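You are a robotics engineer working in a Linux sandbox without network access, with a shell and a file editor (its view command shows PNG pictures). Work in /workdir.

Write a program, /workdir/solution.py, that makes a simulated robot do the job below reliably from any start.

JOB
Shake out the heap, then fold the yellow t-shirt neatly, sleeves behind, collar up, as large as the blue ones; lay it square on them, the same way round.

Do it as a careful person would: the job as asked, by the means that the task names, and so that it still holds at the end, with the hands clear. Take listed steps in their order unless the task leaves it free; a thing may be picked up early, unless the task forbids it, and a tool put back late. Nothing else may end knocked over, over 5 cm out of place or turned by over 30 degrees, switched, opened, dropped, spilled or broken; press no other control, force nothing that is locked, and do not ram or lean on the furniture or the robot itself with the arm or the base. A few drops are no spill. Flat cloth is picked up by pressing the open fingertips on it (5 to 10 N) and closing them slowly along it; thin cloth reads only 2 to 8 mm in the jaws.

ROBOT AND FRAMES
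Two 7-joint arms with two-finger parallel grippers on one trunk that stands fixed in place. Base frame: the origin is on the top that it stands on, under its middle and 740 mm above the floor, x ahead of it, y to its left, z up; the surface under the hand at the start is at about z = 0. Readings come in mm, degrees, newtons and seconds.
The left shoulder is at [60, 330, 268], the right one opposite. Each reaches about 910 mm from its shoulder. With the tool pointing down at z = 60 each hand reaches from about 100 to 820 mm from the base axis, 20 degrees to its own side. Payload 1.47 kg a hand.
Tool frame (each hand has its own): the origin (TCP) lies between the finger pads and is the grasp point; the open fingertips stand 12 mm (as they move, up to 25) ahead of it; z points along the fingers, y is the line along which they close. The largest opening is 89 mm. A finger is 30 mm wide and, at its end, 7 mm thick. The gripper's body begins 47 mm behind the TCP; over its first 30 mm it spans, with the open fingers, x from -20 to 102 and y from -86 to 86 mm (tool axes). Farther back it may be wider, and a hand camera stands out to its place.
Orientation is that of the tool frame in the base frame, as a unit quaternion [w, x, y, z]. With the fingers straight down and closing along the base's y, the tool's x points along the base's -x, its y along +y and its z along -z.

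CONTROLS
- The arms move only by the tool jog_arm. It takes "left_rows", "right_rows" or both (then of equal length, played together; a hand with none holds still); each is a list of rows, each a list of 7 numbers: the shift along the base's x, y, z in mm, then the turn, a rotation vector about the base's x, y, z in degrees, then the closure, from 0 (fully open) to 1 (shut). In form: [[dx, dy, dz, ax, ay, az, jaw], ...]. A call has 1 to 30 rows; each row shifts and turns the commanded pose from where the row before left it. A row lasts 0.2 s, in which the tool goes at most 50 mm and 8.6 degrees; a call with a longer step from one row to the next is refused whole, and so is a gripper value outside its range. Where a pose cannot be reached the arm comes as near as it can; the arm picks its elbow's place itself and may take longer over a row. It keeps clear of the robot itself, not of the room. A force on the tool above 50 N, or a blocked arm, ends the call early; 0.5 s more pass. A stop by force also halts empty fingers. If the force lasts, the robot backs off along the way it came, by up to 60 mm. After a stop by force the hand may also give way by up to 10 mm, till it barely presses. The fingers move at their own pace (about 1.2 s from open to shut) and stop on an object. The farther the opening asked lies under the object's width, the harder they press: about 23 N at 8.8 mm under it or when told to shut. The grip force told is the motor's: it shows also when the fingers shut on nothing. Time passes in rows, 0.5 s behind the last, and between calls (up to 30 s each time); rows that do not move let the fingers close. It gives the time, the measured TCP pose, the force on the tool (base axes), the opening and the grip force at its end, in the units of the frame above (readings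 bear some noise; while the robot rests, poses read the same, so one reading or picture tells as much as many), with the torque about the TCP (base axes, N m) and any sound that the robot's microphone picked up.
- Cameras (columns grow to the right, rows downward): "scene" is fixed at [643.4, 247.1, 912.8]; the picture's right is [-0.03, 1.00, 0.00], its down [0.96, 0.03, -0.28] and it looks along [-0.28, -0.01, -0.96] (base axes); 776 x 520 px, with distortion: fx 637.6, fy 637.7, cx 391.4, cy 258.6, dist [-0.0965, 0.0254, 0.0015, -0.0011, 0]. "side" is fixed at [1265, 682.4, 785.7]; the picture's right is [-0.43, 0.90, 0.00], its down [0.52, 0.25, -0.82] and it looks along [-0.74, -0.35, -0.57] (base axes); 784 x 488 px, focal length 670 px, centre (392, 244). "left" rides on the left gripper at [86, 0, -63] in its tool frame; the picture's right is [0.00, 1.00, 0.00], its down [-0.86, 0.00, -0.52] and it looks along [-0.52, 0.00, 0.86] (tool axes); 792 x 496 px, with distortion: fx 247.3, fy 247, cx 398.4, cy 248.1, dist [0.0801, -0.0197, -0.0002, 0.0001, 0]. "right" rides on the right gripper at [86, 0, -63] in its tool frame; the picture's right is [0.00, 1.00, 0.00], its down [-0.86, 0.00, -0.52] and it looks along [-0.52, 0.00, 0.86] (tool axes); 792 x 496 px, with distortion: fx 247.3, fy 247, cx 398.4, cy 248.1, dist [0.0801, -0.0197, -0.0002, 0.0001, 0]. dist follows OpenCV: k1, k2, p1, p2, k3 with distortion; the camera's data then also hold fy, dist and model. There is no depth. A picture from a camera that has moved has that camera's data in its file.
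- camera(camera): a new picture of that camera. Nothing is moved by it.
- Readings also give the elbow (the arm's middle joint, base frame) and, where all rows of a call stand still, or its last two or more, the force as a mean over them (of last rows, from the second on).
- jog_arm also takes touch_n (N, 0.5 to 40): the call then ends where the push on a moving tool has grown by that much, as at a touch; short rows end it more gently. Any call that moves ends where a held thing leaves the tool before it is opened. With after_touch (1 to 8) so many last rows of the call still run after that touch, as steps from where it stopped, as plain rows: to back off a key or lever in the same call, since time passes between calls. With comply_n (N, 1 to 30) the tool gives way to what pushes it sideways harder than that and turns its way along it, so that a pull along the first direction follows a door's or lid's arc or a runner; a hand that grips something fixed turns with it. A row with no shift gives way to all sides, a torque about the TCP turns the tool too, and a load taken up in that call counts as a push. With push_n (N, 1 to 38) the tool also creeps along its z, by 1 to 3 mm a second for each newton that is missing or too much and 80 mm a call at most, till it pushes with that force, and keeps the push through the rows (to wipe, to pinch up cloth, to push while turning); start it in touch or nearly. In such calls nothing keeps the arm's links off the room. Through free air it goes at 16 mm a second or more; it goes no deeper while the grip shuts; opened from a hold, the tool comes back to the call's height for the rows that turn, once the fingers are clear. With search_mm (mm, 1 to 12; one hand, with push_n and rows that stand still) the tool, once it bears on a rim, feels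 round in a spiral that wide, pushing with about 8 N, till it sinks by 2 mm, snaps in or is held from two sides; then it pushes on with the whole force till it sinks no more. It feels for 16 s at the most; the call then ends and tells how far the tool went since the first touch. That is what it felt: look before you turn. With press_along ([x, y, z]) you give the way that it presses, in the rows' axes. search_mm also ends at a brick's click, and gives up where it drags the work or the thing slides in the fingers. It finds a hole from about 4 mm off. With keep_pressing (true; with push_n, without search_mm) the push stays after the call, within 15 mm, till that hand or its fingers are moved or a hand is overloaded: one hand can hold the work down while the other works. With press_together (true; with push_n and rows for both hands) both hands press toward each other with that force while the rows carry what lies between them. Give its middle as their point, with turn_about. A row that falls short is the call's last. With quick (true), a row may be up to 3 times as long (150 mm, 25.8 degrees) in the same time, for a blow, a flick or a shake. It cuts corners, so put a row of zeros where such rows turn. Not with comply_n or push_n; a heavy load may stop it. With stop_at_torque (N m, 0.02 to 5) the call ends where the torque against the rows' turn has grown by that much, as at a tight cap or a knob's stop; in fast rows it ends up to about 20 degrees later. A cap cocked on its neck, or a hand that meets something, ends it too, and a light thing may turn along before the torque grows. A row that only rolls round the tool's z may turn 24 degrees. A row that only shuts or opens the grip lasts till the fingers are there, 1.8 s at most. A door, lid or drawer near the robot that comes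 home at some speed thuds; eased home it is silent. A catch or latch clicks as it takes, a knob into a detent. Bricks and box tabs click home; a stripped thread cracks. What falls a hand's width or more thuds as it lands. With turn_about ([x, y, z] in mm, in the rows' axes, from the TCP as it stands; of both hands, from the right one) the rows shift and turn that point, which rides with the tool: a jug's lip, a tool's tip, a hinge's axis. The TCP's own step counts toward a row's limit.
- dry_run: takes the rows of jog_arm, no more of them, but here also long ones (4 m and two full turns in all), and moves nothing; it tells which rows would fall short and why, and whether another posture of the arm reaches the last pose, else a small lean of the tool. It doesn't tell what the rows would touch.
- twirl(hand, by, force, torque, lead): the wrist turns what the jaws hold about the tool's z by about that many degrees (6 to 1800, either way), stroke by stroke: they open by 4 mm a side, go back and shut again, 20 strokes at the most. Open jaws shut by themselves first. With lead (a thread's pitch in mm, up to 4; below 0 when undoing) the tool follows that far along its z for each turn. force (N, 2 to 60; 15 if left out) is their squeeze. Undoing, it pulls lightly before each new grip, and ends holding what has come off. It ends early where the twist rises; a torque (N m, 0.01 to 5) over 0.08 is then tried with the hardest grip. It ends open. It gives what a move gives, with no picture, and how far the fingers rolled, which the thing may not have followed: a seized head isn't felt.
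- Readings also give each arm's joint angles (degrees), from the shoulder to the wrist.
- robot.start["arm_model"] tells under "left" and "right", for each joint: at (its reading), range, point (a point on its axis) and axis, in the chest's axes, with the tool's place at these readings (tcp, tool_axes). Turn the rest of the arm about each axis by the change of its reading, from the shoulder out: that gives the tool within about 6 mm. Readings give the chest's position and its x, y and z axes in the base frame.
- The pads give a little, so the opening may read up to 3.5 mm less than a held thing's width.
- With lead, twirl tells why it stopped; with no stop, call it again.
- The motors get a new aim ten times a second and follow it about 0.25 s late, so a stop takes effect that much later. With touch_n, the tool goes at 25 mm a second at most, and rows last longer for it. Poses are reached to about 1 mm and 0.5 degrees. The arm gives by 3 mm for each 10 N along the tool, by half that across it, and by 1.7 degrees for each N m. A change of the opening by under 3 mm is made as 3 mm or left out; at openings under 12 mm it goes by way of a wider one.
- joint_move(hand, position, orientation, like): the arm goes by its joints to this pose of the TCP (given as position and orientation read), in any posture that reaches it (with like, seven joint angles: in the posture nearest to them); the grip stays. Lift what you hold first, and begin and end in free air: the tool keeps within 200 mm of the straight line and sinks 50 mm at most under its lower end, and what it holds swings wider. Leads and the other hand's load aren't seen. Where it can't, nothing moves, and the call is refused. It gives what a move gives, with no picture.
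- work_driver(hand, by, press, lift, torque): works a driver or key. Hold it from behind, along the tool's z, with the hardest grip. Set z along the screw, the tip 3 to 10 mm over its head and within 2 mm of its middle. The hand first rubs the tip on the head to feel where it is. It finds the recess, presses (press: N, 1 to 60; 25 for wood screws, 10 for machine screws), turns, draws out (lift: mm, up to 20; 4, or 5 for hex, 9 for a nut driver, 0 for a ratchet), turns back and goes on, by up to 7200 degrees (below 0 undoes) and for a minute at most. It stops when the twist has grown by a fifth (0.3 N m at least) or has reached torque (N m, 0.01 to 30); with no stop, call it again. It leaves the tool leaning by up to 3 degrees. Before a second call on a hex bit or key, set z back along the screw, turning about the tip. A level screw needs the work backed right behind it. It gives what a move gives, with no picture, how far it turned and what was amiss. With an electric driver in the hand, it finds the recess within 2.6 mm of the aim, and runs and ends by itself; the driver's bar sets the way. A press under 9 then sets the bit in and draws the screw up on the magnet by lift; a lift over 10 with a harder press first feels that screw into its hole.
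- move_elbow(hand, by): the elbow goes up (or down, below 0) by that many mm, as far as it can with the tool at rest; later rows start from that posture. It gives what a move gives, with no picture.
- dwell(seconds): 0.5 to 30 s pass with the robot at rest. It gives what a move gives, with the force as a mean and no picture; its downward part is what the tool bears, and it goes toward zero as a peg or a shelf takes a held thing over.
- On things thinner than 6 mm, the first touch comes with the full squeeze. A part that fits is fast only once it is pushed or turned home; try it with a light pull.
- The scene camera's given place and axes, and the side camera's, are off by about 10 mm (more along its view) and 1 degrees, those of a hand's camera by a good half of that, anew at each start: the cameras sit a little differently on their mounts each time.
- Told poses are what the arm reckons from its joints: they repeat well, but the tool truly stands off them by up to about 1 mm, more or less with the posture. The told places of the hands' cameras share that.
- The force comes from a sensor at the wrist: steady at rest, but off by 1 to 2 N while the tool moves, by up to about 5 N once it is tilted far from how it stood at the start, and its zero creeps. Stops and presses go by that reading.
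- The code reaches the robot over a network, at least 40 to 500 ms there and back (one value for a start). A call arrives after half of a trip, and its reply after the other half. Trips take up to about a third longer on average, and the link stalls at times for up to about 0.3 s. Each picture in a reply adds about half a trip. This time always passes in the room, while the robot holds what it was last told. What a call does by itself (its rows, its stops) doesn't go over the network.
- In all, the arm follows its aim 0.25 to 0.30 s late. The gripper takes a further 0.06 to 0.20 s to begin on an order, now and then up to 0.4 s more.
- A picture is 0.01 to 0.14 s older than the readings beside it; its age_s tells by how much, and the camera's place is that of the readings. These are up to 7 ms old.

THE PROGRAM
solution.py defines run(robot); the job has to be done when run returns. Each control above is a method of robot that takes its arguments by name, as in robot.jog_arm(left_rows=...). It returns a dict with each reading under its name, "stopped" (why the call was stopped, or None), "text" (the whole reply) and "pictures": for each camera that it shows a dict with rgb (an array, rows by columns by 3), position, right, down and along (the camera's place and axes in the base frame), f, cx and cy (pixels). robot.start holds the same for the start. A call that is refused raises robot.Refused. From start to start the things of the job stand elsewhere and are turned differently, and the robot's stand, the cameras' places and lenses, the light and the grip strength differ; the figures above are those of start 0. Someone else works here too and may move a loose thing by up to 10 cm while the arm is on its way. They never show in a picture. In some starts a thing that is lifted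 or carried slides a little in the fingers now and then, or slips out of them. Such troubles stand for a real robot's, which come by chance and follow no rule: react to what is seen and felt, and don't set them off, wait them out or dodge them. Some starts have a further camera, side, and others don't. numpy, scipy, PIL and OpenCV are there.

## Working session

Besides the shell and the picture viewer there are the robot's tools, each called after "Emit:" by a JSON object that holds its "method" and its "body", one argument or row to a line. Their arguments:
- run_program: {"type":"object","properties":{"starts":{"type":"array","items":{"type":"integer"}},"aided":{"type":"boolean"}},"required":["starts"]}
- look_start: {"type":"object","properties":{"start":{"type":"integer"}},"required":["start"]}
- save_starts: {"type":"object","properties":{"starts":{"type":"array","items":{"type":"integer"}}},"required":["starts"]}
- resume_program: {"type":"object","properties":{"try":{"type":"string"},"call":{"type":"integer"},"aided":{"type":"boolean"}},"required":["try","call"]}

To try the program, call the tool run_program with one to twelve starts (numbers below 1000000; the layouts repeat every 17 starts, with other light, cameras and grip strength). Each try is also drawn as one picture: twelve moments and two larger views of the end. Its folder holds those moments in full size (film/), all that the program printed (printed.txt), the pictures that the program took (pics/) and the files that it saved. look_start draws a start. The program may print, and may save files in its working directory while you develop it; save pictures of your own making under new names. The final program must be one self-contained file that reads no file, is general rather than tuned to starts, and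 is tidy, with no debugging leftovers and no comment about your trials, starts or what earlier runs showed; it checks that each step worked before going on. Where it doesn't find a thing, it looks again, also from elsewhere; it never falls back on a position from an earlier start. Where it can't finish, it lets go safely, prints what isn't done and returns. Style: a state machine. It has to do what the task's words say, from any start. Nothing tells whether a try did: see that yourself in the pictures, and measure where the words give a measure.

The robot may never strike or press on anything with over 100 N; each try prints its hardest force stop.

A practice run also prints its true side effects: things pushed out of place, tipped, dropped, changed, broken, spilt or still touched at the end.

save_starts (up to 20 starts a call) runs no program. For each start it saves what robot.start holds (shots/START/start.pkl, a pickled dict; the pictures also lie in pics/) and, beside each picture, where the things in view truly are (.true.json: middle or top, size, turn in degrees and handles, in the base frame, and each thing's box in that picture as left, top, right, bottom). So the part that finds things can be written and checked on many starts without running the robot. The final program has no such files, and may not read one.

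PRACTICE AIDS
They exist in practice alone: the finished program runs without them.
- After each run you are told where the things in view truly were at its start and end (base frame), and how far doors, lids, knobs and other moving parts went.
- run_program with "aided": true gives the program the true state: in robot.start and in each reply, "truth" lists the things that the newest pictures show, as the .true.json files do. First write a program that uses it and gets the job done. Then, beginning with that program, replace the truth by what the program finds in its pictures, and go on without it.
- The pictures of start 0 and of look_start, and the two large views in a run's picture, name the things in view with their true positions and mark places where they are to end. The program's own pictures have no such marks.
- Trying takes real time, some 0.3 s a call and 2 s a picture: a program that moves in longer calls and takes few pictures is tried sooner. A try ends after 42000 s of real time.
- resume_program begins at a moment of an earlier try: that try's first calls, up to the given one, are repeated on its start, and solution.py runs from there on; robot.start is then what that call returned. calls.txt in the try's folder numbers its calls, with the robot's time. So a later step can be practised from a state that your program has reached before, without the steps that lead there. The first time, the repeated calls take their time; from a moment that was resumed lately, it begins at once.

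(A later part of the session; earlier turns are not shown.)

```bash
cd /workdir && ls q/done; for f in $(ls q/done | sort -n | tail -8); do echo "#### $f"; cat q/done/$f; done; grep -h GRIP runs/01[3-8]_start1/printed.txt | head -70
```

```text
01.py
02.py
10.py
12.py
21.py
22.py
23.py
24.py
25.py
26.py
#### 10.py
L=Lab(robot,1)
spec={'left':dict(at=F1.at([172,30]),out=F1.side,opening=30,margin=5,roll=4),'right':dict(at=F1.at([-172,130]),out=-F1.side,opening=30,margin=5,roll=4)}
pinch(L,spec,[0])
L.rows().by(50*UP,150).play(); L.grip('up'); L.snap('up',HANDS+('side',))
#### 12.py
L=Lab(robot,1)
def l(up,**k): return dict(at=F1.at([172,up]),out=F1.side,**k)
def r(up,**k): return dict(at=F1.at([-176,up]),out=-F1.side,**k)
probe(L,{'left':l(20),'right':r(230,skew=88)},'a')
probe(L,{'left':l(90,roll=-5),'right':r(160,roll=14)},'b')
probe(L,{'left':l(160,pitch=35),'right':r(90,roll=25)},'c')
probe(L,{'left':l(225,skew=45),'right':r(20,roll=8,opening=22,depth=6)},'d')
L.rows().by(150*UP,240,89.).play(); v=L.snap('end'); L.chart('end',v,F1.at([0,130]),260)
#### 21.py
L=X(robot,1,(287,59,164)); L.outline=pickle.load(open(glob.glob('/workdir/runs/012*/see_start.pkl')[0],'rb'))[0]
F=fit_pattern(L.outline,pattern()[pattern()[:,1]<230],[F1]); print(F.origin,F.angle)
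spot=Frame([258,368,0],347); hh_lay(L,F,spot); L.see('laid',spot.at(pattern()))
sp=Spread(L.outline,L.views,1); F=sp.frame; print('SPREAD',F.origin,F.angle,np.array(sp.flaws)*10,sp.face,getattr(sp,'contrast',None))
def side_grips(side):
    ups,outs=side_profile(L.outline,F,side); print('profile',outs[::2]); k=(outs-500*((ups<290)|(ups>400))).argmax()
    return [Grip(F.at([side*outs[1],16])+3*UP,side*F.side),Grip(F.at([side*(outs[k]-3),ups[k]])+3*UP,side*F.side)]
g=side_grips(-1)[1:]; fold(L,g,[mirror(F,x,0,-107,16) for x in g],'sleeve'); L.see('sleeve',F.at(pattern()),6)
g=side_grips(-1)[:1]; fold(L,g,[mirror(F,x,0,-107,16) for x in g],'corner'); L.see('corner',F.at(pattern()),6); side_grips(-1)
g=side_grips(1); fold(L,g,[mirror(F,x,0,107,16) for x in g],'side'); L.see('side',F.at(pattern()),6); side_grips(1)
g=[Grip(F.at([x,200+L.outline.extent(F.at((x,200)),F.up)])+6*UP,F.up,14) for x in(88,-88)]
fold(L,g,[mirror(F,x,1,236,26) for x in g],'half',height=8,speed=200); L.see('half',ring(F.at([0,117]),190),12,half=220); b=L.outline.box(); print('BOX',b.origin,b.angle,b.size); L.side('end')
#### 22.py
L=X(robot,1,(287,59,164))
if hasattr(robot,'c'): L.see('start',F1.at(pattern())[pattern()[:,1]<330])
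else: L.outline=pickle.load(open(glob.glob('/workdir/runs/012*/see_start.pkl')[0],'rb'))[0]
F=fit_pattern(L.outline,pattern()[pattern()[:,1]<230],[F1]); print(F.origin,F.angle)
spot=Frame([258,380,0],344); hh_lay2(L,F,spot); L.see('laid',spot.at(pattern()))
sp=Spread(L.outline,L.views,1); F=sp.frame; print('SPREAD',F.origin,F.angle,np.array(sp.flaws)*10,sp.face,getattr(sp,'contrast',None)); folds={}
for side in(1,-1):
    for n in range(3):
        ups,outs=side_profile(L.outline,F,side)
        if outs.max()<120: break
        if n==0: k=(outs-500*((ups<290)|(ups>400))).argmax(); g=Grip(F.at([side*(outs[k]-3),ups[k]])+3*UP,side*F.side)
        else: k=(outs-ups/20).argmax(); g=Grip(F.at([side*outs[k],ups[k]+6])+3*UP,side*F.side,np.clip((outs[k]-107)/2.2,8,11))
        x,y=F.local(g.held); fold2(L,[g],[F.at([side*min(214-side*x,side*x-10),y])+(15+10*(n==0 and side<0))*UP],f's{side}_{n}')
        L.see(f's{side}_{n}',F.at(pattern()),6); F=refit(L,F,folds,side)
    folds[side]=np.median(side_profile(L.outline,F,side)[1])
F=refit(L,F,folds,0); F=Frame(F.at([(folds[1]-folds[-1])/2,0]),F.angle)
g=[Grip(F.at([x,200+L.outline.extent(F.at((x,200)),F.up)])+5*UP,F.up,12) for x in(86,-86)]
fold2(L,g,[mirror(F,x,1,236,26) for x in g],'half',height=8,speed=240,snap=True); L.see('half',ring(F.at([0,117]),190),15,half=220)
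b=L.outline.box().facing(F.angle+180); print('BOX',b.origin,b.angle,b.size); L.side('packet')
h=L.handler; pile=L.room.pile; g=Grip(b.origin-b.up*L.outline.extent(b.origin,-b.up)+5*UP,-b.up,14); goal=pile.at([0,-116+30])
g,c=h.plan_any([o for _,o in h.hands_for([(g,(goal,-pile.up,41))])],hang_keys); describe(c); L.take(g,c,15)
L.rows(c).along(c,[2],120).play(); L.snap('dragged',[*c,L.cam])
L.rows(c).along(c,[3,4],220).play(); L.grip('hang'); L.snap('hang',[*HANDS,'scene',L.cam])
L.rows(c).along(c,[5,6],200).rest(2).along(c,[7,8,9],200).play(); L.snap('laid',[*c,L.cam]); let_go2(L,c)
L.see('pile',ring(pile.origin,190),55,half=220); b=L.outline.box().facing(pile.angle); print('BOX',pile.local(b.origin),b.angle-pile.angle,b.size); L.side('end')
#### 23.py
L=X(robot,1,(287,59,164))
if hasattr(robot,'c'): L.see('start',F1.at(pattern())[pattern()[:,1]<330])
else: L.outline=pickle.load(open(glob.glob('/workdir/runs/014*/see_start.pkl')[0],'rb'))[0]
F=fit_pattern(L.outline,pattern()[pattern()[:,1]<230],[F1]); print(F.origin,F.angle)
spot=Frame([258,380,0],344); hh_lay2(L,F,spot); L.see('laid',spot.at(pattern()))
sp=Spread(L.outline,L.views,1); F=sp.frame; print('SPREAD',F.origin,F.angle,np.array(sp.flaws)*10,sp.face,getattr(sp,'contrast',None)); folds={}
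for side in(1,-1):
    for n in range(3):
        ups,outs=side_profile(L.outline,F,side)
        if outs.max()<120: break
        if n==0: k=(outs-500*((ups<290)|(ups>400))).argmax(); g=Grip(F.at([side*(outs[k]-3),ups[k]])+3*UP,side*F.side)
        else: k=(outs-ups/20).argmax(); g=Grip(F.at([side*outs[k],ups[k]+6])+3*UP,side*F.side,np.clip((outs[k]-107)/2.2,8,11))
        x,y=F.local(g.held); fold2(L,[g],[F.at([side*min(214-side*x,side*x-10),y])+(15+10*(n==0 and side<0))*UP],f's{side}_{n}')
        L.see(f's{side}_{n}',F.at(pattern()),6); F=refit(L,F,folds,side)
    folds[side]=np.median(side_profile(L.outline,F,side)[1])
F=refit(L,F,folds,0); F=Frame(F.at([(folds[1]-folds[-1])/2,0]),F.angle)
g=[Grip(F.at([x,200+L.outline.extent(F.at((x,200)),F.up)])+5*UP,F.up,12) for x in(86,-86)]
fold2(L,g,[mirror(F,x,1,236,26) for x in g],'half',height=8,speed=240,snap=True); L.see('half',ring(F.at([0,117]),190),15,half=220)
b=L.outline.box().facing(F.angle+180); print('BOX',b.origin,b.angle,b.size); L.side('packet')
h=L.handler; pile=L.room.pile; g=Grip(b.origin-b.up*L.outline.extent(b.origin,-b.up)+5*UP,-b.up,14); goal=pile.at([0,-116+30])
g,c=h.plan_any([o for _,o in h.hands_for([(g,(goal,-pile.up,41))])],hang_keys); describe(c); L.take(g,c,15)
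L.rows(c).along(c,[2],120).play(); L.snap('dragged',[*c,L.cam])
L.rows(c).along(c,[3,4],220).play(); L.grip('hang'); L.snap('hang',[*HANDS,'scene',L.cam])
L.rows(c).along(c,[5,6],200).rest(2).along(c,[7,8,9],200).play(); L.snap('laid',[*c,L.cam]); let_go2(L,c)
L.see('pile',ring(pile.origin,190),55,half=220); b=L.outline.box().facing(pile.angle); print('BOX',pile.local(b.origin),b.angle-pile.angle,b.size); L.side('end')
#### 24.py
L=X(robot,1,(287,59,164))
if hasattr(robot,'c'): L.see('start',F1.at(pattern())[pattern()[:,1]<330])
else: L.outline=pickle.load(open(glob.glob('/workdir/runs/015*/see_start.pkl')[0],'rb'))[0]
F=fit_pattern(L.outline,pattern()[pattern()[:,1]<230],[F1]); print(F.origin,F.angle)
spot=Frame([258,380,0],344); hh_lay3(L,F,spot); L.see('laid',spot.at(pattern())); h=L.handler
sp=Spread(L.outline,L.views,1); F=sp.frame; print('SPREAD',F.origin,F.angle,np.array(sp.flaws)*10,sp.face,getattr(sp,'contrast',None)); folds={}
def job(F,side,what):
    ups,outs=side_profile(L.outline,F,side); hem=100-L.outline.extent(F.at([side*130,100]),-F.up)
    if what=='s': k=(outs-500*((ups<290)|(ups>400))).argmax(); g=Grip(F.at([side*(outs[k]-3),ups[k]])+3*UP,side*F.side)
    elif what=='h': g=Grip(F.at([side*L.outline.extent(F.at([0,hem+16]),side*F.side),hem+16])+3*UP,side*F.side,9)
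    else: k=(outs-ups/20).argmax(); g=Grip(F.at([side*outs[k],ups[k]+6])+3*UP,side*F.side,np.clip((outs[k]-107)/2.2,8,11))
    x,y=F.local(g.held); return g,F.at([side*min(218-side*x,side*x-10),y])+(11+12*(what=='s' and side<0))*UP
for side in(1,-1):
    jobs=[job(F,side,w) for w in 'hs']
    todo=['hs'] if h.plan_any([o for _,o in h.hands_for(jobs)],fold_keys) else ['h','s']
    for n,what in enumerate(todo+['x']):
        if what=='x' and side_profile(L.outline,F,side)[1].max()<124: break
        fold2(L,*zip(*[job(F,side,w) for w in what]),f's{side}_{what}')
        L.see(f's{side}_{what}',F.at(pattern()),6); F=refit(L,F,folds,side)
    folds[side]=np.median(side_profile(L.outline,F,side)[1])
F=refit(L,F,folds,0); F=Frame(F.at([(folds[1]-folds[-1])/2,0]),F.angle); hem=100-L.outline.extent(F.at([0,100]),-F.up)
for xs in((84,-84),(78,-78),(70,-84),(84,-70),(70,-70)):
    g=[Grip(F.at([x,200+L.outline.extent(F.at((x,200)),F.up)])+5*UP,F.up,12) for x in xs]; t=[mirror(F,x,1,237+hem/2,24) for x in g]
    if h.plan_any([o for _,o in h.hands_for(list(zip(g,t)))],fold_keys): break
fold2(L,g,t,'half',height=8,speed=240,snap=True); L.see('half',ring(F.at([0,117]),190),15,half=220)
b=L.outline.box().facing(F.angle+180); print('BOX',b.origin,b.angle,b.size); L.side('packet')
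pile=L.room.pile; g=Grip(b.origin-b.up*L.outline.extent(b.origin,-b.up)+5*UP,-b.up,14); goal=pile.at([0,-116+30])
g,c=h.plan_any([o for _,o in h.hands_for([(g,(goal,-pile.up,41))])],hang_keys); describe(c); L.take(g,c,15)
L.rows(c).along(c,[2],120).play(); L.snap('dragged',[*c,L.cam])
L.rows(c).along(c,[3,4],220).play(); L.grip('hang'); L.snap('hang',[*HANDS,'scene',L.cam])
L.rows(c).along(c,[5,6],200).rest(2).along(c,[7,8,9],200).play(); L.snap('laid',[*c,L.cam]); let_go2(L,c)
L.see('pile',ring(pile.origin,190),55,half=220); b=L.outline.box().facing(pile.angle); print('BOX',pile.local(b.origin),b.angle-pile.angle,b.size); L.side('end')
#### 25.py
L=X(robot,1,(287,59,164)); L.outline=pickle.load(open('/workdir/runs/016_start1/see_s-1_s.pkl','rb'))[0]; F=Frame([266.8,395.5,0],344.7); pile=L.room.pile
half(L,F); b=look_packet(L,'half',F.at([0,110]),F.angle+180)
try:
    tow(L,Grip(b.origin-b.up*L.outline.extent(b.origin,-b.up)+8*UP,-b.up,12),100,0,tag='mid'); b=look_packet(L,'mid',b.origin-100*b.up,b.angle)
except Exception: traceback.print_exc(file=sys.stdout); L.handler.let_go_anywhere()
try:
    g=corner_grip(L,b,(-1,-1)); tow(L,g,130,-15); b=look_packet(L,'tow',b.origin+130*g.outward,b.angle-8)
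except Exception: traceback.print_exc(file=sys.stdout); L.handler.let_go_anywhere()
jobs=[(corner_grip(L,b,(s,1),45,15),(b,pile,41)) for s in(1,-1)]
do(L,best_plan(L.handler,jobs,lift_keys),'lift',15,260,[5]); b=look_packet(L,'pile',pile.origin,pile.angle,55); print(pile.local(b.origin))
#### 26.py
import lab
L=X(robot,1,(287,59,164)); L.outline=pickle.load(open('/workdir/runs/016_start1/see_s-1_s.pkl','rb'))[0]; F=Frame([266.8,395.5,0],344.7); pile=L.room.pile
lab.fold_keys3=fold_keys4
half(L,F,over=35); b=look_packet(L,'half',F.at([0,110]),F.angle+180,22)
e=np.array([-L.outline.extent(b.origin,-b.side),0]); g=Grip(b.at(e)+8*UP,-b.side,14); held=b.local(g.held); st=b.toward(pile,np.linspace(0,1,6)); p=st.at(held[None])[:,0]
p[0]+=15*g.outward; p[:,2]=[45,72,72,68,64,58]
do(L,best_plan(L.handler,[(g,(p,st.angle+90))],track_keys),'side',20,150,[4]); b=look_packet(L,'pile',pile.origin,pile.angle,22); print(pile.local(b.origin))
  GRIP shut l w3.8 g22 z3.1 f[-0.2 -0.5  2.4] r w2.6 g22 z4.4 f[-0.2  0.4  5.3]
  GRIP top l w3.2 g24 z462.2 f[ 0.  -2.  -0.4] r w2.6 g23 z457.5 f[-0.9  0.5 -0.7]
  GRIP stretched l w3.2 g23 z461.5 f[-0.3 -4.5 -0.4] r w2.6 g23 z457.7 f[-0.3  3.4 -0.6]
  GRIP mid l w3.2 g23 z328.2 f[ 0.  -4.7 -0.5] r w2.6 g23 z327.6 f[ 0.2  2.6 -0.4]
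  GRIP down l w3.5 g22 z10.6 f[ 0.9 -4.1  2.1] r w2.6 g23 z12.9 f[0.5 2.6 0.7]
  GRIP shut l w11.2 g1 z1.4 f[ 0.1 -0.7  4.7] r w89.0 g0 z303.5 f[-0.1  0.2 -0.5]
  GRIP over l w3.8 g8 z16.2 f[-0.8  1.  -0.7] r w89.0 g0 z303.5 f[-0.1  0.2 -0.4]
  GRIP shut l w4.8 g23 z3.4 f[ 0.4 -0.7  5.5] r w89.0 g0 z410.4 f[-0.1  0.5 -0.1]
  GRIP over l w4.8 g23 z16.7 f[0.2 0.2 0.4] r w89.0 g0 z410.3 f[-0.3  0.3 -0.1]
  GRIP shut l w3.2 g6 z6.4 f[ 0.1 -0.2  1.8] r w3.2 g23 z1.5 f[-0.3  0.5  3.6]
  GRIP over l w3.2 g5 z15.9 f[ 1.3 -1.6  2.6] r w3.2 g23 z16.9 f[-0.5  0.4 -0.1]
  GRIP shut l w2.6 g23 z8.0 f[ 0.7 -0.9  1.7] r w4.8 g23 z4.8 f[0.5 0.1 4.1]
  GRIP over l w2.6 g23 z25.1 f[ 2.4 -1.8  0.9] r w4.8 g22 z26.5 f[-1.1  1.8  0. ]
  GRIP shut l w3.5 g23 z4.2 f[-0.6 -1.   5.6] r w3.2 g23 z3.2 f[-0.3 -0.2  5.6]
  GRIP down l w3.2 g23 z10.4 f[ 3.7 -2.8 13.3] r w3.2 g23 z7.3 f[1.1 0.3 3. ]
  GRIP shut l w3.8 g23 z3.2 f[-1.2  1.3  7.3] r w89.0 g0 z292.6 f[-0.3  0.2 -0.2]
  GRIP over l w3.5 g23 z11.5 f[ 1.  -1.4  2.8] r w89.0 g0 z292.6 f[-0.2  0.3 -0.3]
  GRIP shut l w89.0 g0 z207.5 f[ 0.2 -0.2  0.6] r w3.8 g23 z3.0 f[0.4 1.  6.4]
  GRIP over l w89.0 g0 z207.4 f[ 0.2 -0.1  0.5] r w3.8 g23 z10.8 f[-0.5 -0.2  0.3]
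  GRIP shut l w3.5 g23 z4.8 f[ 0.1 -0.8  4.7] r w2.9 g23 z2.8 f[ 0.  -0.2  5.8]
  GRIP down l w2.9 g22 z11.8 f[ 4.7 -2.6 15.7] r w2.6 g23 z6.0 f[0.7 0.3 2.4]
  GRIP shut l w3.8 g23 z3.0 f[-0.3  1.4  6.9] r w89.0 g0 z292.7 f[ 0.   0.1 -0.5]
  GRIP over l w3.5 g23 z10.9 f[ 1.3 -1.5  3. ] r w89.0 g0 z292.6 f[-0.1  0.  -0.4]
  GRIP shut l w89.0 g0 z251.8 f[0.5 0.1 0.6] r w4.5 g23 z3.6 f[ 0.7 -0.1  5.5]
  GRIP over l w89.0 g0 z251.8 f[0.4 0.1 0.7] r w4.5 g23 z10.7 f[-0.2 -0.4  1.4]
  GRIP shut l w3.5 g6 z1.6 f[ 0.1 -0.7  5.5] r w89.0 g0 z214.2 f[-0.2  0.4 -0.3]
  GRIP over l w3.5 g5 z23.5 f[-0.8  0.7 -0.6] r w89.0 g0 z214.2 f[-0.2  0.6 -0.2]
  GRIP shut l w3.5 g23 z4.0 f[ 0.7 -0.8  2.4] r w89.0 g0 z419.3 f[-0.3  0.4 -0.1]
  GRIP over l w3.5 g23 z14.1 f[-0.8  0.6  0.1] r w89.0 g0 z419.4 f[-0.4  0.4  0. ]
  GRIP shut l w2.9 g23 z2.9 f[-0.4 -0.5  5.7] r w2.6 g23 z6.3 f[-0.2  1.3  4.4]
  GRIP down l w2.9 g23 z9.7 f[ 1.  -1.3  0.7] r w2.6 g23 z8.1 f[-0.1  0.2 -0.1]
  GRIP shut l w2.9 g23 z1.7 f[0.1 0.5 4.7] r w3.5 g23 z1.6 f[0.2 0.3 4.2]
  GRIP over l w2.9 g23 z9.7 f[ 1.1 -1.1  1.7] r w3.5 g22 z10.9 f[0.1 0.  0.1]
  GRIP shut l w2.9 g22 z4.9 f[ 0.6 -0.7  1.7] r w89.0 g0 z434.0 f[-0.5  0.4 -0.3]
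  GRIP over l w2.9 g23 z15.2 f[-0.1  0.4  0.7] r w89.0 g0 z434.0 f[-0.3  0.7 -0.3]
  GRIP shut l w3.8 g6 z1.4 f[ 0.3 -1.3  4.6] r w89.0 g0 z231.8 f[-0.1  0.4 -0.3]
  GRIP over l w3.8 g6 z23.4 f[-0.3  0.8 -0.6] r w89.0 g0 z231.8 f[-0.1  0.4 -0.2]
  GRIP shut l w1.9 g23 z8.0 f[ 0.4 -0.9  3.9] r w3.5 g23 z10.5 f[-1.3  1.1  5. ]
  GRIP over l w1.9 g23 z28.3 f[ 0.2 -1.1  0.2] r w3.5 g23 z26.9 f[0.6 1.  0.6]
  GRIP shut l w4.8 g23 z4.6 f[0.1 0.2 5.5] r w89.0 g0 z220.1 f[-0.3  0.3 -0.2]
  GRIP hang l w4.8 g22 z299.0 f[-0.1  0.7 -1.4] r w89.0 g0 z220.0 f[-0.3  0.3 -0.1]
  GRIP shut l w3.8 g22 z9.4 f[ 1.  -0.6  1. ] r w3.5 g23 z12.3 f[-0.6  1.1  3.5]
  GRIP half l w3.8 g23 z199.3 f[ 1.4 -2.1  1.9] r w3.5 g22 z210.5 f[-0.6  1.   0.2]
  GRIP half l w3.8 g22 z27.7 f[ 1.4 -1.3  1.5] r w3.5 g23 z25.5 f[-0.3  0.3  0. ]
  GRIP shut l w4.8 g23 z6.0 f[-0.2 -0.2  1.6] r w89.0 g0 z245.6 f[0.  0.5 0. ]
  GRIP mid l w4.8 g23 z17.6 f[ 0.  -0.9  1.1] r w89.0 g0 z245.7 f[ 0.   0.4 -0.1]
  GRIP shut l w7.0 g20 z8.8 f[-0.8  1.3  6.4] r w89.0 g0 z196.9 f[ 0.1  0.3 -0.3]
  GRIP tow l w6.7 g20 z15.7 f[-0.7  0.3 -0.1] r w89.0 g0 z196.8 f[ 0.   0.2 -0.2]
  GRIP shut l w2.9 g23 z14.2 f[ 1.2 -1.9  2.4] r w7.7 g7 z6.4 f[-0.1  0.4  3.7]
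  GRIP lift l w2.9 g23 z270.2 f[ 1.2 -1.4  0.3] r w6.4 g11 z285.9 f[-0.9  1.2 -0.3]
  GRIP lift l w2.6 g23 z67.1 f[ 2.  -2.5  2.3] r w6.1 g10 z66.9 f[0.2 0.7 0.3]
  GRIP shut l w3.5 g23 z8.4 f[ 1.1 -0.8  1.2] r w3.5 g23 z12.5 f[-0.7  1.5  4.2]
  GRIP half l w3.5 g22 z87.8 f[ 1.3 -1.5  0.9] r w3.2 g23 z87.1 f[0.1 1.1 0.5]
  GRIP half l w3.2 g23 z27.6 f[ 1.3 -1.4  1.2] r w3.2 g23 z25.9 f[-0.2  0.1 -0.2]
  GRIP shut l w89.0 g0 z216.1 f[ 1.1 -0.9  0. ] r w7.7 g23 z8.3 f[0.1 0.9 3.9]
  GRIP side l w89.0 g0 z216.0 f[ 1.1 -0.9  0. ] r w7.0 g22 z74.3 f[ 0.1  0.5 -0.6]
  GRIP side l w89.0 g0 z216.0 f[ 1.  -0.8  0. ] r w7.0 g23 z61.2 f[-0.1  0.9  0. ]
```

```bash
cd /workdir && grep -h -B1 -A1 -E "push on|touch" runs/007_start*/printed.txt | cut -c1-220 | head -60; ls runs/016_start1 runs/015_start1 runs/013_start1 | head -120
```

```text
runs/013_start1:
c06_laid.jpg
c10_sleeve.jpg
c14_corner.jpg
c19_side.jpg
c24_half.jpg
calls.txt
film
film.png
log.pkl
p01_hang_side.jpg
p02_mid_side.jpg
p03_down_side.jpg
p04_down_left.jpg
p05_down_right.jpg
p07_sleeve_mid_side.jpg
p08_sleeve_over_left.jpg
p09_sleeve_over_side.jpg
p11_corner_mid_side.jpg
p12_corner_over_left.jpg
p13_corner_over_side.jpg
p15_side_mid_side.jpg
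p16_side_over_left.jpg
p17_side_over_right.jpg
p18_side_over_side.jpg
p20_half_mid_side.jpg
p21_half_over_left.jpg
p22_half_over_right.jpg
p23_half_over_side.jpg
p25_end_side.jpg
pics
printed.txt
see_corner.pkl
see_half.pkl
see_laid.pkl
see_side.pkl
see_sleeve.pkl
solution.py

runs/015_start1:
c01_start.jpg
c05_laid.jpg
c07_s1_0.jpg
c09_s1_1.jpg
c11_s-1_0.jpg
c13_s-1_1.jpg
calls.txt
film
film.png
log.pkl
p02_down_left.jpg
p03_down_right.jpg
p04_down_side.jpg
p06_s1_0_over_left.jpg
p08_s1_1_over_right.jpg
p10_s-1_0_over_left.jpg
p12_s-1_1_over_left.jpg
pics
printed.txt
see_laid.pkl
see_s-1_0.pkl
see_s-1_1.pkl
see_s1_0.pkl
see_s1_1.pkl
see_start.pkl
solution.py

runs/016_start1:
c01_start.jpg
c07_laid.jpg
c09_s1_hs.jpg
c11_s-1_h.jpg
c13_s-1_s.jpg
c20_half.jpg
c30_pile.jpg
calls.txt
film
film.png
log.pkl
p02_shut_left.jpg
p03_shut_right.jpg
p04_down_left.jpg
p05_down_right.jpg
p06_down_side.jpg
p08_s1_hs_over_left.jpg
p10_s-1_h_over_left.jpg
p12_s-1_s_over_left.jpg
p14_half_mid_left.jpg
p15_half_mid_right.jpg
p16_half_mid_side.jpg
p17_half_over_left.jpg
p18_half_over_right.jpg
p19_half_over_side.jpg
p21_packet_side.jpg
p22_dragged_left.jpg
p23_dragged_side.jpg
p24_hang_left.jpg
p25_hang_right.jpg
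p26_hang_scene.jpg
p27_hang_side.jpg
p28_laid_left.jpg
p29_laid_side.jpg
p31_end_side.jpg
pics
printed.txt
see_half.pkl
see_laid.pkl
see_pile.pkl
see_s-1_h.pkl
see_s-1_s.pkl
see_s1_hs.pkl
see_start.pkl
solution.py
```

```bash
cd /workdir && grep -h -E "force|HOLD|SEE|stopped" runs/007_start*/printed.txt | cut -c1-200 | head -150; grep -h -E "span|GRIP" runs/013_start1/printed.txt | head; grep -h "jog_arm" runs/013_start1/printed.txt | head -12
```

```text
DRY {'stopped': None, 'text': 'left hand would fall short: row 2 (row 2: joint 7 at its end (1 is at the shoulder); short by 1148.0 mm and 0.0 degrees; no clear posture reaches the last pose from here
  SEE 1 area 33600 open 0 flat 0 face 0 [] contrast 0.000 None TRUE open 0.18 top 129.0 cross 8
  HOLD one {'l': [573.0, 329.0]} spot [251. 523.] 312 top 548 strain [0.0] 2s
  SEE 2 area 53044 open 0 flat 0 face 0 [] contrast 0.000 None TRUE open 0.32 top 55.0 cross -6
  HOLD HS {'l': [268.0, 519.0], 'r': [496.0, 213.0]} spot [274. 418.] 336 top 410 strain [0.6, 0.3] 2s
50 jog_arm 8  | think 0.0 real 90/1343 t 125.4(+3.6) stopped in row 7 (right hand): the force on the tool changed by as much as was asked; the commanded pose now lies on the row's line, as far along a
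  SEE 3 area 98172 open 0 flat 0 face 0 [] contrast 0.000 None TRUE open 0.57 top 38.0 cross 37
  HOLD HH {'l': [571.0, 469.0], 'r': [496.0, 255.0]} spot [232. 375.] 348 top 475 strain [0.8, 0.7] 4s
74 jog_arm 8  | think 0.0 real 50/2012 t 182.5(+2.5) stopped in row 5 (left hand): the force on the tool changed by as much as was asked; the commanded pose now lies on the row's line, as far along as
  SEE 4 area 101356 open 0 flat 0 face 0 [] contrast 0.000 None TRUE open 0.59 top 45.0 cross -75
  HOLD AA {'l': [576.0, 388.0], 'r': [470.0, 197.0]} spot [317. 419.] 324 top 438 strain [2.2, 0.0] 3s
103 jog_arm 8  | think 0.0 real 40/2571 t 250.4(+2.1) stopped in row 4 (right hand): the force on the tool changed by as much as was asked; the commanded pose now lies on the row's line, as far along 
  SEE 5 area 86104 open 0 flat 0 face 0 [] contrast 0.000 None TRUE open 0.5 top 53.0 cross 44
  HOLD HS {'l': [354.0, 504.0], 'r': [629.0, 292.0]} spot [317. 419.] 336 top 410 strain [1.0, 0.9] 3s
DRY {'stopped': None, 'text': 'left hand would fall short: row 2 (row 2: joint 7 at its end (1 is at the shoulder); short by 1169.0 mm and 0.0 degrees; no clear posture reaches the last pose from here
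  SEE 1 area 37080 open 0 flat 0 face 0 [] contrast 0.000 None TRUE open 0.18 top 129.0 cross 8
  HOLD one {'l': [559.0, 362.0]} spot [243. 523.] 312 top 548 strain [7.6] 3s
  SEE 2 area 69904 open 0 flat 0 face 0 [] contrast 0.000 None TRUE open 0.37 top 56.0 cross 3
  HOLD AS {'l': [267.0, 437.0], 'r': [519.0, 265.0]} spot [266. 418.] 336 top 429 strain [5.1, 0.0] 2s
44 jog_arm 8  | think 0.0 real 79/1073 t 103.0(+3.4) stopped in row 8 (right hand): the held thing left the tool; the commanded pose is now the measured one l[760, 408, 431] w5.8 f3 r[607, 27, 436] w0
  SEE 3 area 73276 open 0 flat 0 face 0 [] contrast 0.000 None TRUE open 0.37 top 60.0 cross 41
  HOLD one {'l': [396.0, 642.0]} spot [306. 546.] 312 top 548 strain [2.7] 3s
  SEE 4 area 71128 open 0 flat 0 face 0 [] contrast 0.000 None TRUE open 0.38 top 53.0 cross 25
  HOLD HS {'l': [318.0, 529.0], 'r': [604.0, 221.0]} spot [308. 418.] 336 top 410 strain [0.6, 0.0] 3s
  SEE 5 area 133132 open 0 flat 0 face 0 [64.3  0.   5.9  1.4 20.5] contrast 0.000 ([640.0, 312.0], 157) TRUE open 0.71 top 29.0 cross 89
  HOLD HH {'l': [673.0, 473.0], 'r': [560.0, 184.0]} spot [246. 354.] 348 top 475 strain [1.2, 0.0] 4s
  SEE 7 area 153056 open 1 flat 1 face 1 [15.7  4.4  6.9  7.5  9.4] contrast 0.064 ([236.0, 349.0], 344) TRUE open 0.82 top 45.0 cross -125
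  HOLD AA {'l': [617.0, 337.0], 'r': [574.0, 135.0]} spot [329. 440.] 324 top 438 strain [0.3, 0.0] 2s
200 jog_arm 9  | think 0.0 real 66/4955 t 447.1(+2.4) stopped in row 5 (right hand): the force on the tool changed by as much as was asked; the commanded pose now lies on the row's line, as far along 
  SEE 12 area 92140 open 0 flat 0 face 0 [] contrast 0.000 None TRUE open 0.48 top 44.0 cross 44
  HOLD HH {'l': [415.0, 498.0], 'r': [266.0, 370.0]} spot [224. 374.] 348 top 475 strain [3.9, 0.5] 2s
225 jog_arm 8  | think 0.0 real 62/5738 t 504.1(+2.2) stopped in row 4 (right hand): the force on the tool changed by as much as was asked; the commanded pose now lies on the row's line, as far along 
  SEE 13 area 97192 open 0 flat 0 face 0 [] contrast 0.000 None TRUE open 0.51 top 53.0 cross 37
  HOLD HS {'l': [257.0, 462.0], 'r': [643.0, 239.0]} spot [350. 462.] 324 top 410 strain [8.0, 0.6] 2s
  SEE 14 area 92744 open 0 flat 0 face 0 [] contrast 0.000 None TRUE open 0.48 top 52.0 cross 109
  HOLD HH {'l': [237.0, 280.0], 'r': [496.0, 271.0]} spot [246. 354.] 348 top 475 strain [5.8, 0.0] 2s
272 jog_arm 6  | think 0.0 real 64/7242 t 606.2(+2.6) stopped in row 6 (right hand): the held thing left the tool; the commanded pose is now the measured one l[778, 396, 490] w4.8 f2 r[714, 75, 476] w
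276 jog_arm 9  | think 0.0 real 97/7583 t 616.7(+4.0) stopped in row 6 (left hand): the arm was blocked (forearm on something outside); the commanded pose is now the measured one l[284, 499, 39] w28.5
  the move was stopped: stopped in row 6 (left hand): the arm was blocked (forearm on something outside); the commanded pose is now the measured one
  SEE 15 area 71992 open 0 flat 0 face 0 [] contrast 0.000 None TRUE open 0.38 top 50.0 cross 9
  HOLD HS {'l': [609.0, 537.0], 'r': [278.0, 504.0]} spot [266. 418.] 348 top 410 strain [2.8, 0.6] 2s
296 jog_arm 10  | think 0.0 real 73/8129 t 660.4(+3.3) stopped in row 7 (right hand): the force on the tool changed by as much as was asked; the commanded pose now lies on the row's line, as far along
  SEE 16 area 158060 open 1 flat 1 face 1 [12.2  3.7  3.1  7.4  6.6] contrast 0.049 ([341.0, 143.0], 61) TRUE open 0.85 top 49.0 cross 112
  HOLD HH {'l': [248.0, 246.0], 'r': [472.0, 121.0]} spot [203. 353.] 348 top 414 strain [6.2, 0.1] 4s
DRY {'stopped': None, 'text': 'left hand would fall short: row 2 (row 2: the arm is stretched; short by 1173.0 mm and 0.0 degrees; no clear posture reaches the last pose from here)', 'left hand would 
  SEE 1 area 30804 open 0 flat 0 face 0 [] contrast 0.000 None TRUE open 0.18 top 131.0 cross 8
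  HOLD one {'l': [245.0, 102.0]} spot [ 631. -211.] 156 top 548 strain [0.0] 1s
  SEE 2 area 55640 open 0 flat 0 face 0 [] contrast 0.000 None TRUE open 0.32 top 71.0 cross -15
  HOLD one {'l': [342.0, -67.0]} spot [ 631. -211.] 156 top 548 strain [0.0] 1s
  SEE 3 area 67336 open 0 flat 0 face 0 [] contrast 0.000 None TRUE open 0.39 top 58.0 cross 55
  HOLD HS {'l': [241.0, -33.0], 'r': [629.0, -205.0]} spot [ 270. -317.] 48 top 410 strain [0.0, 0.2] 2s
  SEE 4 area 91496 open 0 flat 0 face 0 [] contrast 0.000 None TRUE open 0.52 top 63.0 cross 45
  HOLD AS {'l': [74.0, -164.0], 'r': [389.0, -114.0]} spot [ 185. -274.] 60 top 429 strain [2.4, 2.4] 3s
98 jog_arm 7  | think 0.0 real 71/2110 t 188.3(+3.1) stopped in row 7 (right hand): the force on the tool changed by as much as was asked; the commanded pose now lies on the row's line, as far along a
  SEE 5 area 127964 open 0 flat 0 face 0 [48.8  1.7 15.6  2.2 23.4] contrast 0.000 ([383.0, 48.0], 245) TRUE open 0.73 top 56.0 cross 96
  HOLD HH {'l': [238.0, 86.0], 'r': [508.0, -46.0]} spot [ 185. -274.] 48 top 475 strain [2.1, 2.7] 5s
121 jog_arm 4  | think 0.0 real 31/2693 t 250.1(+1.6) stopped in row 3 (left hand): the force on the tool changed by as much as was asked; the commanded pose now lies on the row's line, as far along a
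  SEE 6 area 54468 open 0 flat 0 face 0 [] contrast 0.000 None TRUE open 0.34 top 45.0 cross 33
  HOLD one {'l': [333.0, -362.0]} spot [ 631. -168.] 168 top 548 strain [0.0] 2s
  SEE 7 area 72464 open 0 flat 0 face 0 [] contrast 0.000 None TRUE open 0.42 top 44.0 cross -6
  HOLD HS {'l': [169.0, -124.0], 'r': [638.0, -171.0]} spot [ 270. -317.] 36 top 410 strain [0.0, 0.2] 2s
  SEE 8 area 109348 open 0 flat 0 face 0 [] contrast 0.000 None TRUE open 0.62 top 55.0 cross 33
  HOLD AA {'l': [260.0, -107.0], 'r': [508.0, -174.0]} spot [ 185. -274.] 48 top 438 strain [1.3, 3.3] 4s
  SEE 9 area 103472 open 0 flat 0 face 0 [] contrast 0.000 None TRUE open 0.6 top 55.0 cross 32
  HOLD SS {'l': [158.0, -143.0], 'r': [565.0, -274.0]} spot [ 249. -296.] 60 top 410 strain [1.1, 0.4] 3s
  SEE 10 area 119752 open 0 flat 0 face 0 [] contrast 0.000 None TRUE open 0.68 top 67.0 cross 66
  HOLD HH {'l': [310.0, 33.0], 'r': [567.0, -114.0]} spot [ 164. -296.] 36 top 475 strain [0.6, 0.5] 3s
237 jog_arm 4  | think 0.0 real 54/5727 t 492.6(+2.2) stopped in row 4 (left hand): the held thing left the tool; the commanded pose is now the measured one l[491, 171, 473] w0.9 f2 r[676, -138, 466] 
  SEE 11 area 67552 open 0 flat 0 face 0 [] contrast 0.000 None TRUE open 0.4 top 65.0 cross -32
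  HOLD SS {'l': [612.0, -109.0], 'r': [273.0, -410.0]} spot [ 249. -296.] 60 top 410 strain [0.4, 2.9] 2s
  SEE 12 area 115384 open 0 flat 0 face 0 [] contrast 0.000 None TRUE open 0.65 top 69.0 cross 27
  HOLD AA {'l': [121.0, -84.0], 'r': [384.0, -29.0]} spot [ 185. -274.] 48 top 438 strain [0.9, 5.8] 2s
  SEE 13 area 112444 open 0 flat 0 face 0 [] contrast 0.000 None TRUE open 0.64 top 69.0 cross 28
  HOLD AA {'l': [119.0, -97.0], 'r': [377.0, -41.0]} spot [ 185. -274.] 48 top 438 strain [2.4, 0.7] 2s
304 jog_arm 5  | think 0.0 real 51/7731 t 645.2(+2.5) stopped in row 5 (left hand): the force on the tool changed by as much as was asked; the commanded pose now lies on the row's line, as far along a
  SEE 14 area 63948 open 0 flat 0 face 0 [] contrast 0.000 None TRUE open 0.38 top 40.0 cross -46
  HOLD one {'l': [296.0, 196.0]} spot [ 631. -168.] 168 top 548 strain [0.1] 1s
DRY {'stopped': None, 'text': 'left hand would fall short: row 2 (row 2: the arm is stretched; short by 1375.0 mm and 0.0 degrees; no clear posture reaches the last pose from here)', 'left hand would 
  SEE 1 area 32840 open 0 flat 0 face 0 [] contrast 0.000 None TRUE open 0.18 top 131.0 cross 8
  HOLD one {'r': [352.0, -159.0]} spot [ 640. -122.] 180 top 548 strain [0.0] 2s
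  SEE 2 area 57192 open 0 flat 0 face 0 [] contrast 0.000 None TRUE open 0.32 top 54.0 cross -25
  HOLD one {'r': [239.0, -115.0]} spot [ 640. -122.] 180 top 548 strain [0.0] 1s
  SEE 3 area 73616 open 0 flat 0 face 0 [] contrast 0.000 None TRUE open 0.41 top 42.0 cross 6
  HOLD HS {'l': [226.0, -54.0], 'r': [610.0, -127.0]} spot [531.  25.] 228 top 410 strain [2.6, 0.0] 3s
71 jog_arm 7  | think 0.0 real 90/1489 t 162.6(+3.4) stopped in row 7 (left hand): the force on the tool changed by as much as was asked; the commanded pose now lies on the row's line, as far along as
  SEE 4 area 132876 open 0 flat 0 face 0 [64.1 -1.6  0.4 36.3 20.6] contrast 0.000 ([685.0, -85.0], 178) TRUE open 0.73 top 48.0 cross -0
  HOLD AA {'l': [290.0, 71.0], 'r': [284.0, -213.0]} spot [531.  67.] 228 top 438 strain [2.4, 0.2] 4s
93 jog_arm 4  | think 0.0 real 33/2034 t 210.3(+2.3) stopped in row 4 (right hand): the force on the tool changed by as much as was asked; the commanded pose now lies on the row's line, as far along a
  SEE 5 area 145588 open 0 flat 0 face 0 [20.8  4.   9.1 13.1 13.6] contrast 0.000 ([185.0, -155.0], 36) TRUE open 0.78 top 36.0 cross -85
  HOLD SS {'l': [350.0, 198.0], 'r': [565.0, -112.0]} spot [467.  87.] 240 top 410 strain [4.8, 0.3] 3s
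110 jog_arm 9  | think 0.0 real 55/2597 t 252.5(+2.7) stopped in row 6 (left hand): the force on the tool changed by as much as was asked; the commanded pose now lies on the row's line, as far along a
  SEE 6 area 132248 open 0 flat 0 face 0 [63.5  0.5  9.6  1.7 21. ] contrast 0.000 ([341.0, -236.0], 64) TRUE open 0.71 top 38.0 cross -94
  HOLD HH {'l': [216.0, -146.0], 'r': [492.0, -287.0]} spot [575. -17.] 216 top 414 strain [1.8, 0.0] 5s
126 jog_arm 12  | think 0.0 real 54/3114 t 292.2(+2.0) stopped in row 7 (left hand): the held thing left the tool; the commanded pose is now the measured one l[170, -155, 275] w0.3 f0 r[380, -335, 282
  the move was stopped: stopped in row 7 (left hand): the held thing left the tool; the commanded pose is now the measured one
  SEE 7 area 118096 open 0 flat 0 face 0 [] contrast 0.000 None TRUE open 0.64 top 55.0 cross -54
  HOLD SS {'l': [262.0, 38.0], 'r': [554.0, -250.0]} spot [531.  25.] 228 top 410 strain [3.1, 0.0] 3s
139 jog_arm 7  | think 0.0 real 57/3642 t 325.6(+2.7) stopped in row 6 (right hand): the force on the tool changed by as much as was asked; the commanded pose now lies on the row's line, as far along 
  SEE 8 area 128424 open 0 flat 0 face 0 [65.1  0.2 10.6  1.6 23.1] contrast 0.000 ([363.0, -271.0], 53) TRUE open 0.69 top 39.0 cross -91
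  HOLD HH {'l': [260.0, -159.0], 'r': [501.0, -342.0]} spot [574.  26.] 216 top 475 strain [9.0, 0.0] 4s
  SEE 9 area 127364 open 0 flat 0 face 0 [65.4  0.9 11.3  4.7 23.7] contrast 0.000 ([367.0, -279.0], 53) TRUE open 0.69 top 39.0 cross -86
  HOLD HH {'l': [275.0, -162.0], 'r': [501.0, -350.0]} spot [575. -17.] 216 top 414 strain [3.3, 0.0] 4s
168 jog_arm 4  | think 0.0 real 45/4600 t 393.6(+2.3) stopped in row 4 (right hand): the force on the tool changed by as much as was asked; the commanded pose now lies on the row's line, as far along 
  SEE 11 area 148324 open 1 flat 1 face 1 [14.5  0.5  9.2  8.1 12. ] contrast 0.020 ([580.0, -7.0], 218) TRUE open 0.8 top 28.0 cross 127
  SEE 11 area 126484 open 0 flat 0 face 0 [26.3 -0.6 22.9  8.7 24.2] contrast 0.000 ([587.0, -26.0], 211) TRUE open 0.68 top 53.0 cross 90
  HOLD HH {'l': [503.0, 53.0], 'r': [625.0, -136.0]} spot [574.  26.] 216 top 475 strain [7.8, 0.0] 3s
222 jog_arm 7  | think 0.0 real 77/5635 t 507.8(+3.1) stopped in row 7 (right hand): the force on the tool changed by as much as was asked; the commanded pose now lies on the row's line, as far along 
  SEE 13 area 153336 open 1 flat 1 face 1 [12.9  1.9  8.8  5.7  9.3] contrast 0.027 ([583.0, 35.0], 219) TRUE open 0.82 top 46.0 cross 124
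263 jog_arm 3  | think 0.0 real 9/6070 t 595.3(+3.4) stopped in row 1 (left hand): the arm was blocked (upper arm on something outside); the commanded pose is now the measured one l[114, 300, 439] w88
  the move was stopped: stopped in row 1 (left hand): the arm was blocked (upper arm on something outside); the commanded pose is now the measured one
  SEE 18 area 105504 open 0 flat 0 face 0 [] contrast 0.000 None TRUE open 0.56 top 41.0 cross 32
  HOLD one {'r': [203.0, -96.0]} spot [ 640. -122.] 180 top 548 strain [0.0] 1s
DRY {'stopped': None, 'text': 'left hand would fall short: row 2 (row 2: the arm is stretched; short by 1301.0 mm and 0.0 degrees; no clear posture reaches the last pose from here)', 'left hand would 
  SEE 1 area 34272 open 0 flat 0 face 0 [] contrast 0.000 None TRUE open 0.18 top 129.0 cross 8
  HOLD one {'r': [269.0, -135.0]} spot [616. -21.] 192 top 548 strain [0.0] 2s
  SEE 2 area 55356 open 0 flat 0 face 0 [] contrast 0.000 None TRUE open 0.32 top 57.0 cross -36
  HOLD one {'r': [208.0, -6.0]} spot [616. -21.] 192 top 548 strain [0.0] 1s
  SEE 3 area 60936 open 0 flat 0 face 0 [] contrast 0.000 None TRUE open 0.36 top 41.0 cross 33
  HOLD HH {'l': [574.0, -27.0], 'r': [267.0, -31.0]} spot [554.  44.] 216 top 475 strain [4.1, 0.0] 3s
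77 jog_arm 3  | think 0.0 real 49/1677 t 168.0(+1.6) stopped in row 3 (left hand): the force on the tool changed by as much as was asked; the commanded pose now lies on the row's line, as far along as
  SEE 4 area 53876 open 0 flat 0 face 0 [] contrast 0.000 None TRUE open 0.33 top 63.0 cross 17
  HOLD one {'r': [496.0, -201.0]} spot [616. -21.] 192 top 548 strain [0.1] 3s
  SEE 5 area 63184 open 0 flat 0 face 0 [] contrast 0.000 None TRUE open 0.37 top 49.0 cross 14
  HOLD one {'r': [420.0, -118.0]} spot [616. -21.] 192 top 548 strain [0.0] 2s
  SEE 6 area 58696 open 0 flat 0 face 0 [] contrast 0.000 None TRUE open 0.33 top 68.0 cross -22
  HOLD SS {'l': [583.0, -3.0], 'r': [207.0, -74.0]} spot [470. 130.] 240 top 410 strain [6.7, 2.4] 4s
129 jog_arm 8  | think 0.0 real 96/3348 t 288.4(+3.0) stopped in row 6 (right hand): the force on the tool changed by as much as was asked; the commanded pose now lies on the row's line, as far along 
  SEE 7 area 110528 open 0 flat 0 face 0 [] contrast 0.000 None TRUE open 0.62 top 42.0 cross 54
  HOLD HH {'l': [152.0, 46.0], 'r': [318.0, -165.0]} spot [554.  44.] 216 top 475 strain [7.9, 0.0] 3s
  SEE 8 area 109668 open 0 flat 0 face 0 [] contrast 0.000 None TRUE open 0.61 top 41.0 cross 53
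  HOLD HH {'l': [164.0, 38.0], 'r': [319.0, -174.0]} spot [513. 130.] 228 top 475 strain [7.4, 0.9] 5s
  SEE 9 area 33620 open 0 flat 0 face 0 [] contrast 0.000 None TRUE open 0.19 top 95.0 cross -2
  HOLD one {'r': [156.0, -189.0]} spot [ 550. -168.] 144 top 548 strain [0.5] 1s
  SEE 10 area 63376 open 0 flat 0 face 0 [] contrast 0.000 None TRUE open 0.36 top 48.0 cross 8
  HOLD one {'r': [534.0, -149.0]} spot [616. -21.] 192 top 548 strain [0.0] 1s
  SEE 11 area 68144 open 0 flat 0 face 0 [] contrast 0.000 None TRUE open 0.39 top 48.0 cross 1
  HOLD SS {'l': [611.0, -15.0], 'r': [271.0, -212.0]} spot [470. 130.] 240 top 410 strain [7.2, 2.1] 3s
204 jog_arm 7  | think 0.0 real 79/6224 t 457.6(+1.9) stopped in row 3 (left hand): the force on the tool changed by as much as was asked; the commanded pose now lies on the row's line, as far along a
  SEE 12 area 105228 open 0 flat 0 face 0 [] contrast 0.000 None TRUE open 0.59 top 34.0 cross 47
  HOLD HH {'l': [168.0, 66.0], 'r': [398.0, -129.0]} spot [554.  44.] 216 top 475 strain [7.9, 0.0] 3s
  SEE 14 area 143608 open 0 flat 1 face 1 [19.2  0.6  9.6 11.3 14.7] contrast 0.000 ([572.0, 57.0], 218) TRUE open 0.82 top 38.0 cross -119
  HOLD one {'r': [244.0, -222.0]} spot [ 550. -168.] 144 top 548 strain [0.2] 3s
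DRY {'stopped': None, 'text': 'left hand would fall short: row 2 (row 2: the arm is stretched; short by 1330.0 mm and 0.0 degrees; no clear posture reaches the last pose from here)', 'left hand would 
  SEE 1 area 33896 open 0 flat 0 face 0 [] contrast 0.000 None TRUE open 0.17 top 129.0 cross 8
  HOLD one {'r': [377.0, -341.0]} spot [ 625. -237.] 156 top 548 strain [0.0] 2s
  SEE 2 area 53372 open 0 flat 0 face 0 [] contrast 0.000 None TRUE open 0.31 top 64.0 cross -21
  HOLD HS {'l': [264.0, -85.0], 'r': [607.0, -251.0]} spot [ 628. -110.] 204 top 410 strain [8.7, 0.0] 3s
55 jog_arm 8  | think 0.0 real 63/1086 t 120.5(+3.3) stopped in row 7 (right hand): the force on the tool changed by as much as was asked; the commanded pose now lies on the row's line, as far along a
  SEE 3 area 98840 open 0 flat 0 face 0 [] contrast 0.000 None TRUE open 0.55 top 37.0 cross -9
  HOLD HH {'l': [583.0, 85.0], 'r': [366.0, -101.0]} spot [629. -25.] 216 top 414 strain [9.1, 0.0] 4s
  GRIP shut l w3.8 g22 z3.1 f[-0.2 -0.5  2.4] r w2.6 g22 z4.4 f[-0.2  0.4  5.3]
  GRIP top l w3.2 g24 z462.2 f[ 0.  -2.  -0.4] r w2.6 g23 z457.5 f[-0.9  0.5 -0.7]
  GRIP stretched l w3.2 g23 z461.5 f[-0.3 -4.5 -0.4] r w2.6 g23 z457.7 f[-0.3  3.4 -0.6]
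  GRIP mid l w3.2 g23 z328.2 f[ 0.  -4.7 -0.5] r w2.6 g23 z327.6 f[ 0.2  2.6 -0.4]
  GRIP down l w3.5 g22 z10.6 f[ 0.9 -4.1  2.1] r w2.6 g23 z12.9 f[0.5 2.6 0.7]
  GRIP shut l w11.2 g1 z1.4 f[ 0.1 -0.7  4.7] r w89.0 g0 z303.5 f[-0.1  0.2 -0.5]
  GRIP over l w3.8 g8 z16.2 f[-0.8  1.  -0.7] r w89.0 g0 z303.5 f[-0.1  0.2 -0.4]
  GRIP shut l w4.8 g23 z3.4 f[ 0.4 -0.7  5.5] r w89.0 g0 z410.4 f[-0.1  0.5 -0.1]
  GRIP over l w4.8 g23 z16.7 f[0.2 0.2 0.4] r w89.0 g0 z410.3 f[-0.3  0.3 -0.1]
  GRIP shut l w3.2 g6 z6.4 f[ 0.1 -0.2  1.8] r w3.2 g23 z1.5 f[-0.3  0.5  3.6]
6 jog_arm 5  | think 0.3 real 19/80 t 248.6(+2.9)  l[686, 483, 30] w33.6 f1 r[564, 179, 32] w33.9 f0
7 jog_arm 4 push | think 0.0 real 57/137 t 250.7(+2.1)  l[673, 488, 28] w3.8 f2 r[551, 185, 28] w2.6 f5
8 jog_arm 14  | think 0.0 real 96/233 t 254.1(+3.4)  l[802, 412, 466] w3.2 f2 r[734, 91, 471] w2.6 f1
9 jog_arm 2  | think 0.0 real 39/271 t 255.7(+1.6)  l[806, 429, 465] w3.2 f5 r[729, 74, 471] w2.6 f3
11 jog_arm 7  | think 0.0 real 48/325 t 258.1(+2.4)  l[657, 464, 340] w3.2 f5 r[586, 112, 350] w2.6 f3
13 jog_arm 9  | think 0.0 real 60/390 t 260.9(+2.8)  l[316, 536, 35] w3.5 f5 r[241, 203, 38] w2.6 f3
17 jog_arm 9  | think 0.0 real 79/492 t 266.0(+5.1)  l[289, 550, 148] w89.0 f2 r[209, 210, 151] w89.0 f0
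26 jog_arm 4  | think 0.2 real 13/553 t 279.8(+1.9)  l[656, 500, 30] w33.6 f1 r[445, -64, 328] w89.0 f1
27 jog_arm 4 push | think 0.0 real 59/612 t 281.3(+1.5)  l[651, 486, 26] w11.2 f5 r[445, -64, 328] w89.0 f1
28 jog_arm 6  | think 0.0 real 69/681 t 283.3(+2.0)  l[604, 369, 131] w3.8 f0 r[445, -64, 328] w89.0 f1
30 jog_arm 6  | think 0.0 real 53/739 t 285.5(+2.2)  l[560, 246, 39] w3.8 f1 r[445, -64, 328] w89.0 f0
33 jog_arm 9  | think 0.0 real 52/806 t 289.4(+3.9)  l[548, 221, 155] w89.0 f1 r[445, -64, 328] w89.0 f1
```

```bash
cd /workdir && cat dev/sheet.py dev/ed.py dev/pr.sh; python dev/sheet.py 3 440 runs/016_start1/c0[179]*.jpg runs/016_start1/c1[13]*.jpg runs/018_start1/c*half*.jpg
```

```text
import sys,glob,cv2,numpy as np
def sheet(files,cols=6,size=300,out='/tmp/m.jpg'):
    ims=[cv2.resize(cv2.imread(f),(size,size),interpolation=cv2.INTER_AREA) for f in files]
    while len(ims)%cols: ims.append(ims[0]*0)
    cv2.imwrite(out,np.vstack([np.hstack(ims[i:i+cols]) for i in range(0,len(ims),cols)]))
if __name__=='__main__':
    sheet([f for p in sys.argv[3:] for f in sorted(glob.glob(p))],int(sys.argv[1]),int(sys.argv[2]))
def edit(f,*pairs):
    s=open('/workdir/'+f).read()
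    for a,b in pairs:
        assert s.count(a)==1,(f,a,s.count(a)); s=s.replace(a,b)
    open('/workdir/'+f,'w').write(s)
#!/bin/bash
grep -v "^[0-9]* \(jog_arm\|camera\|joint_move\)" /workdir/runs/$1*/printed.txt | grep -v "^      " | cut -c1-${2:-300}
```

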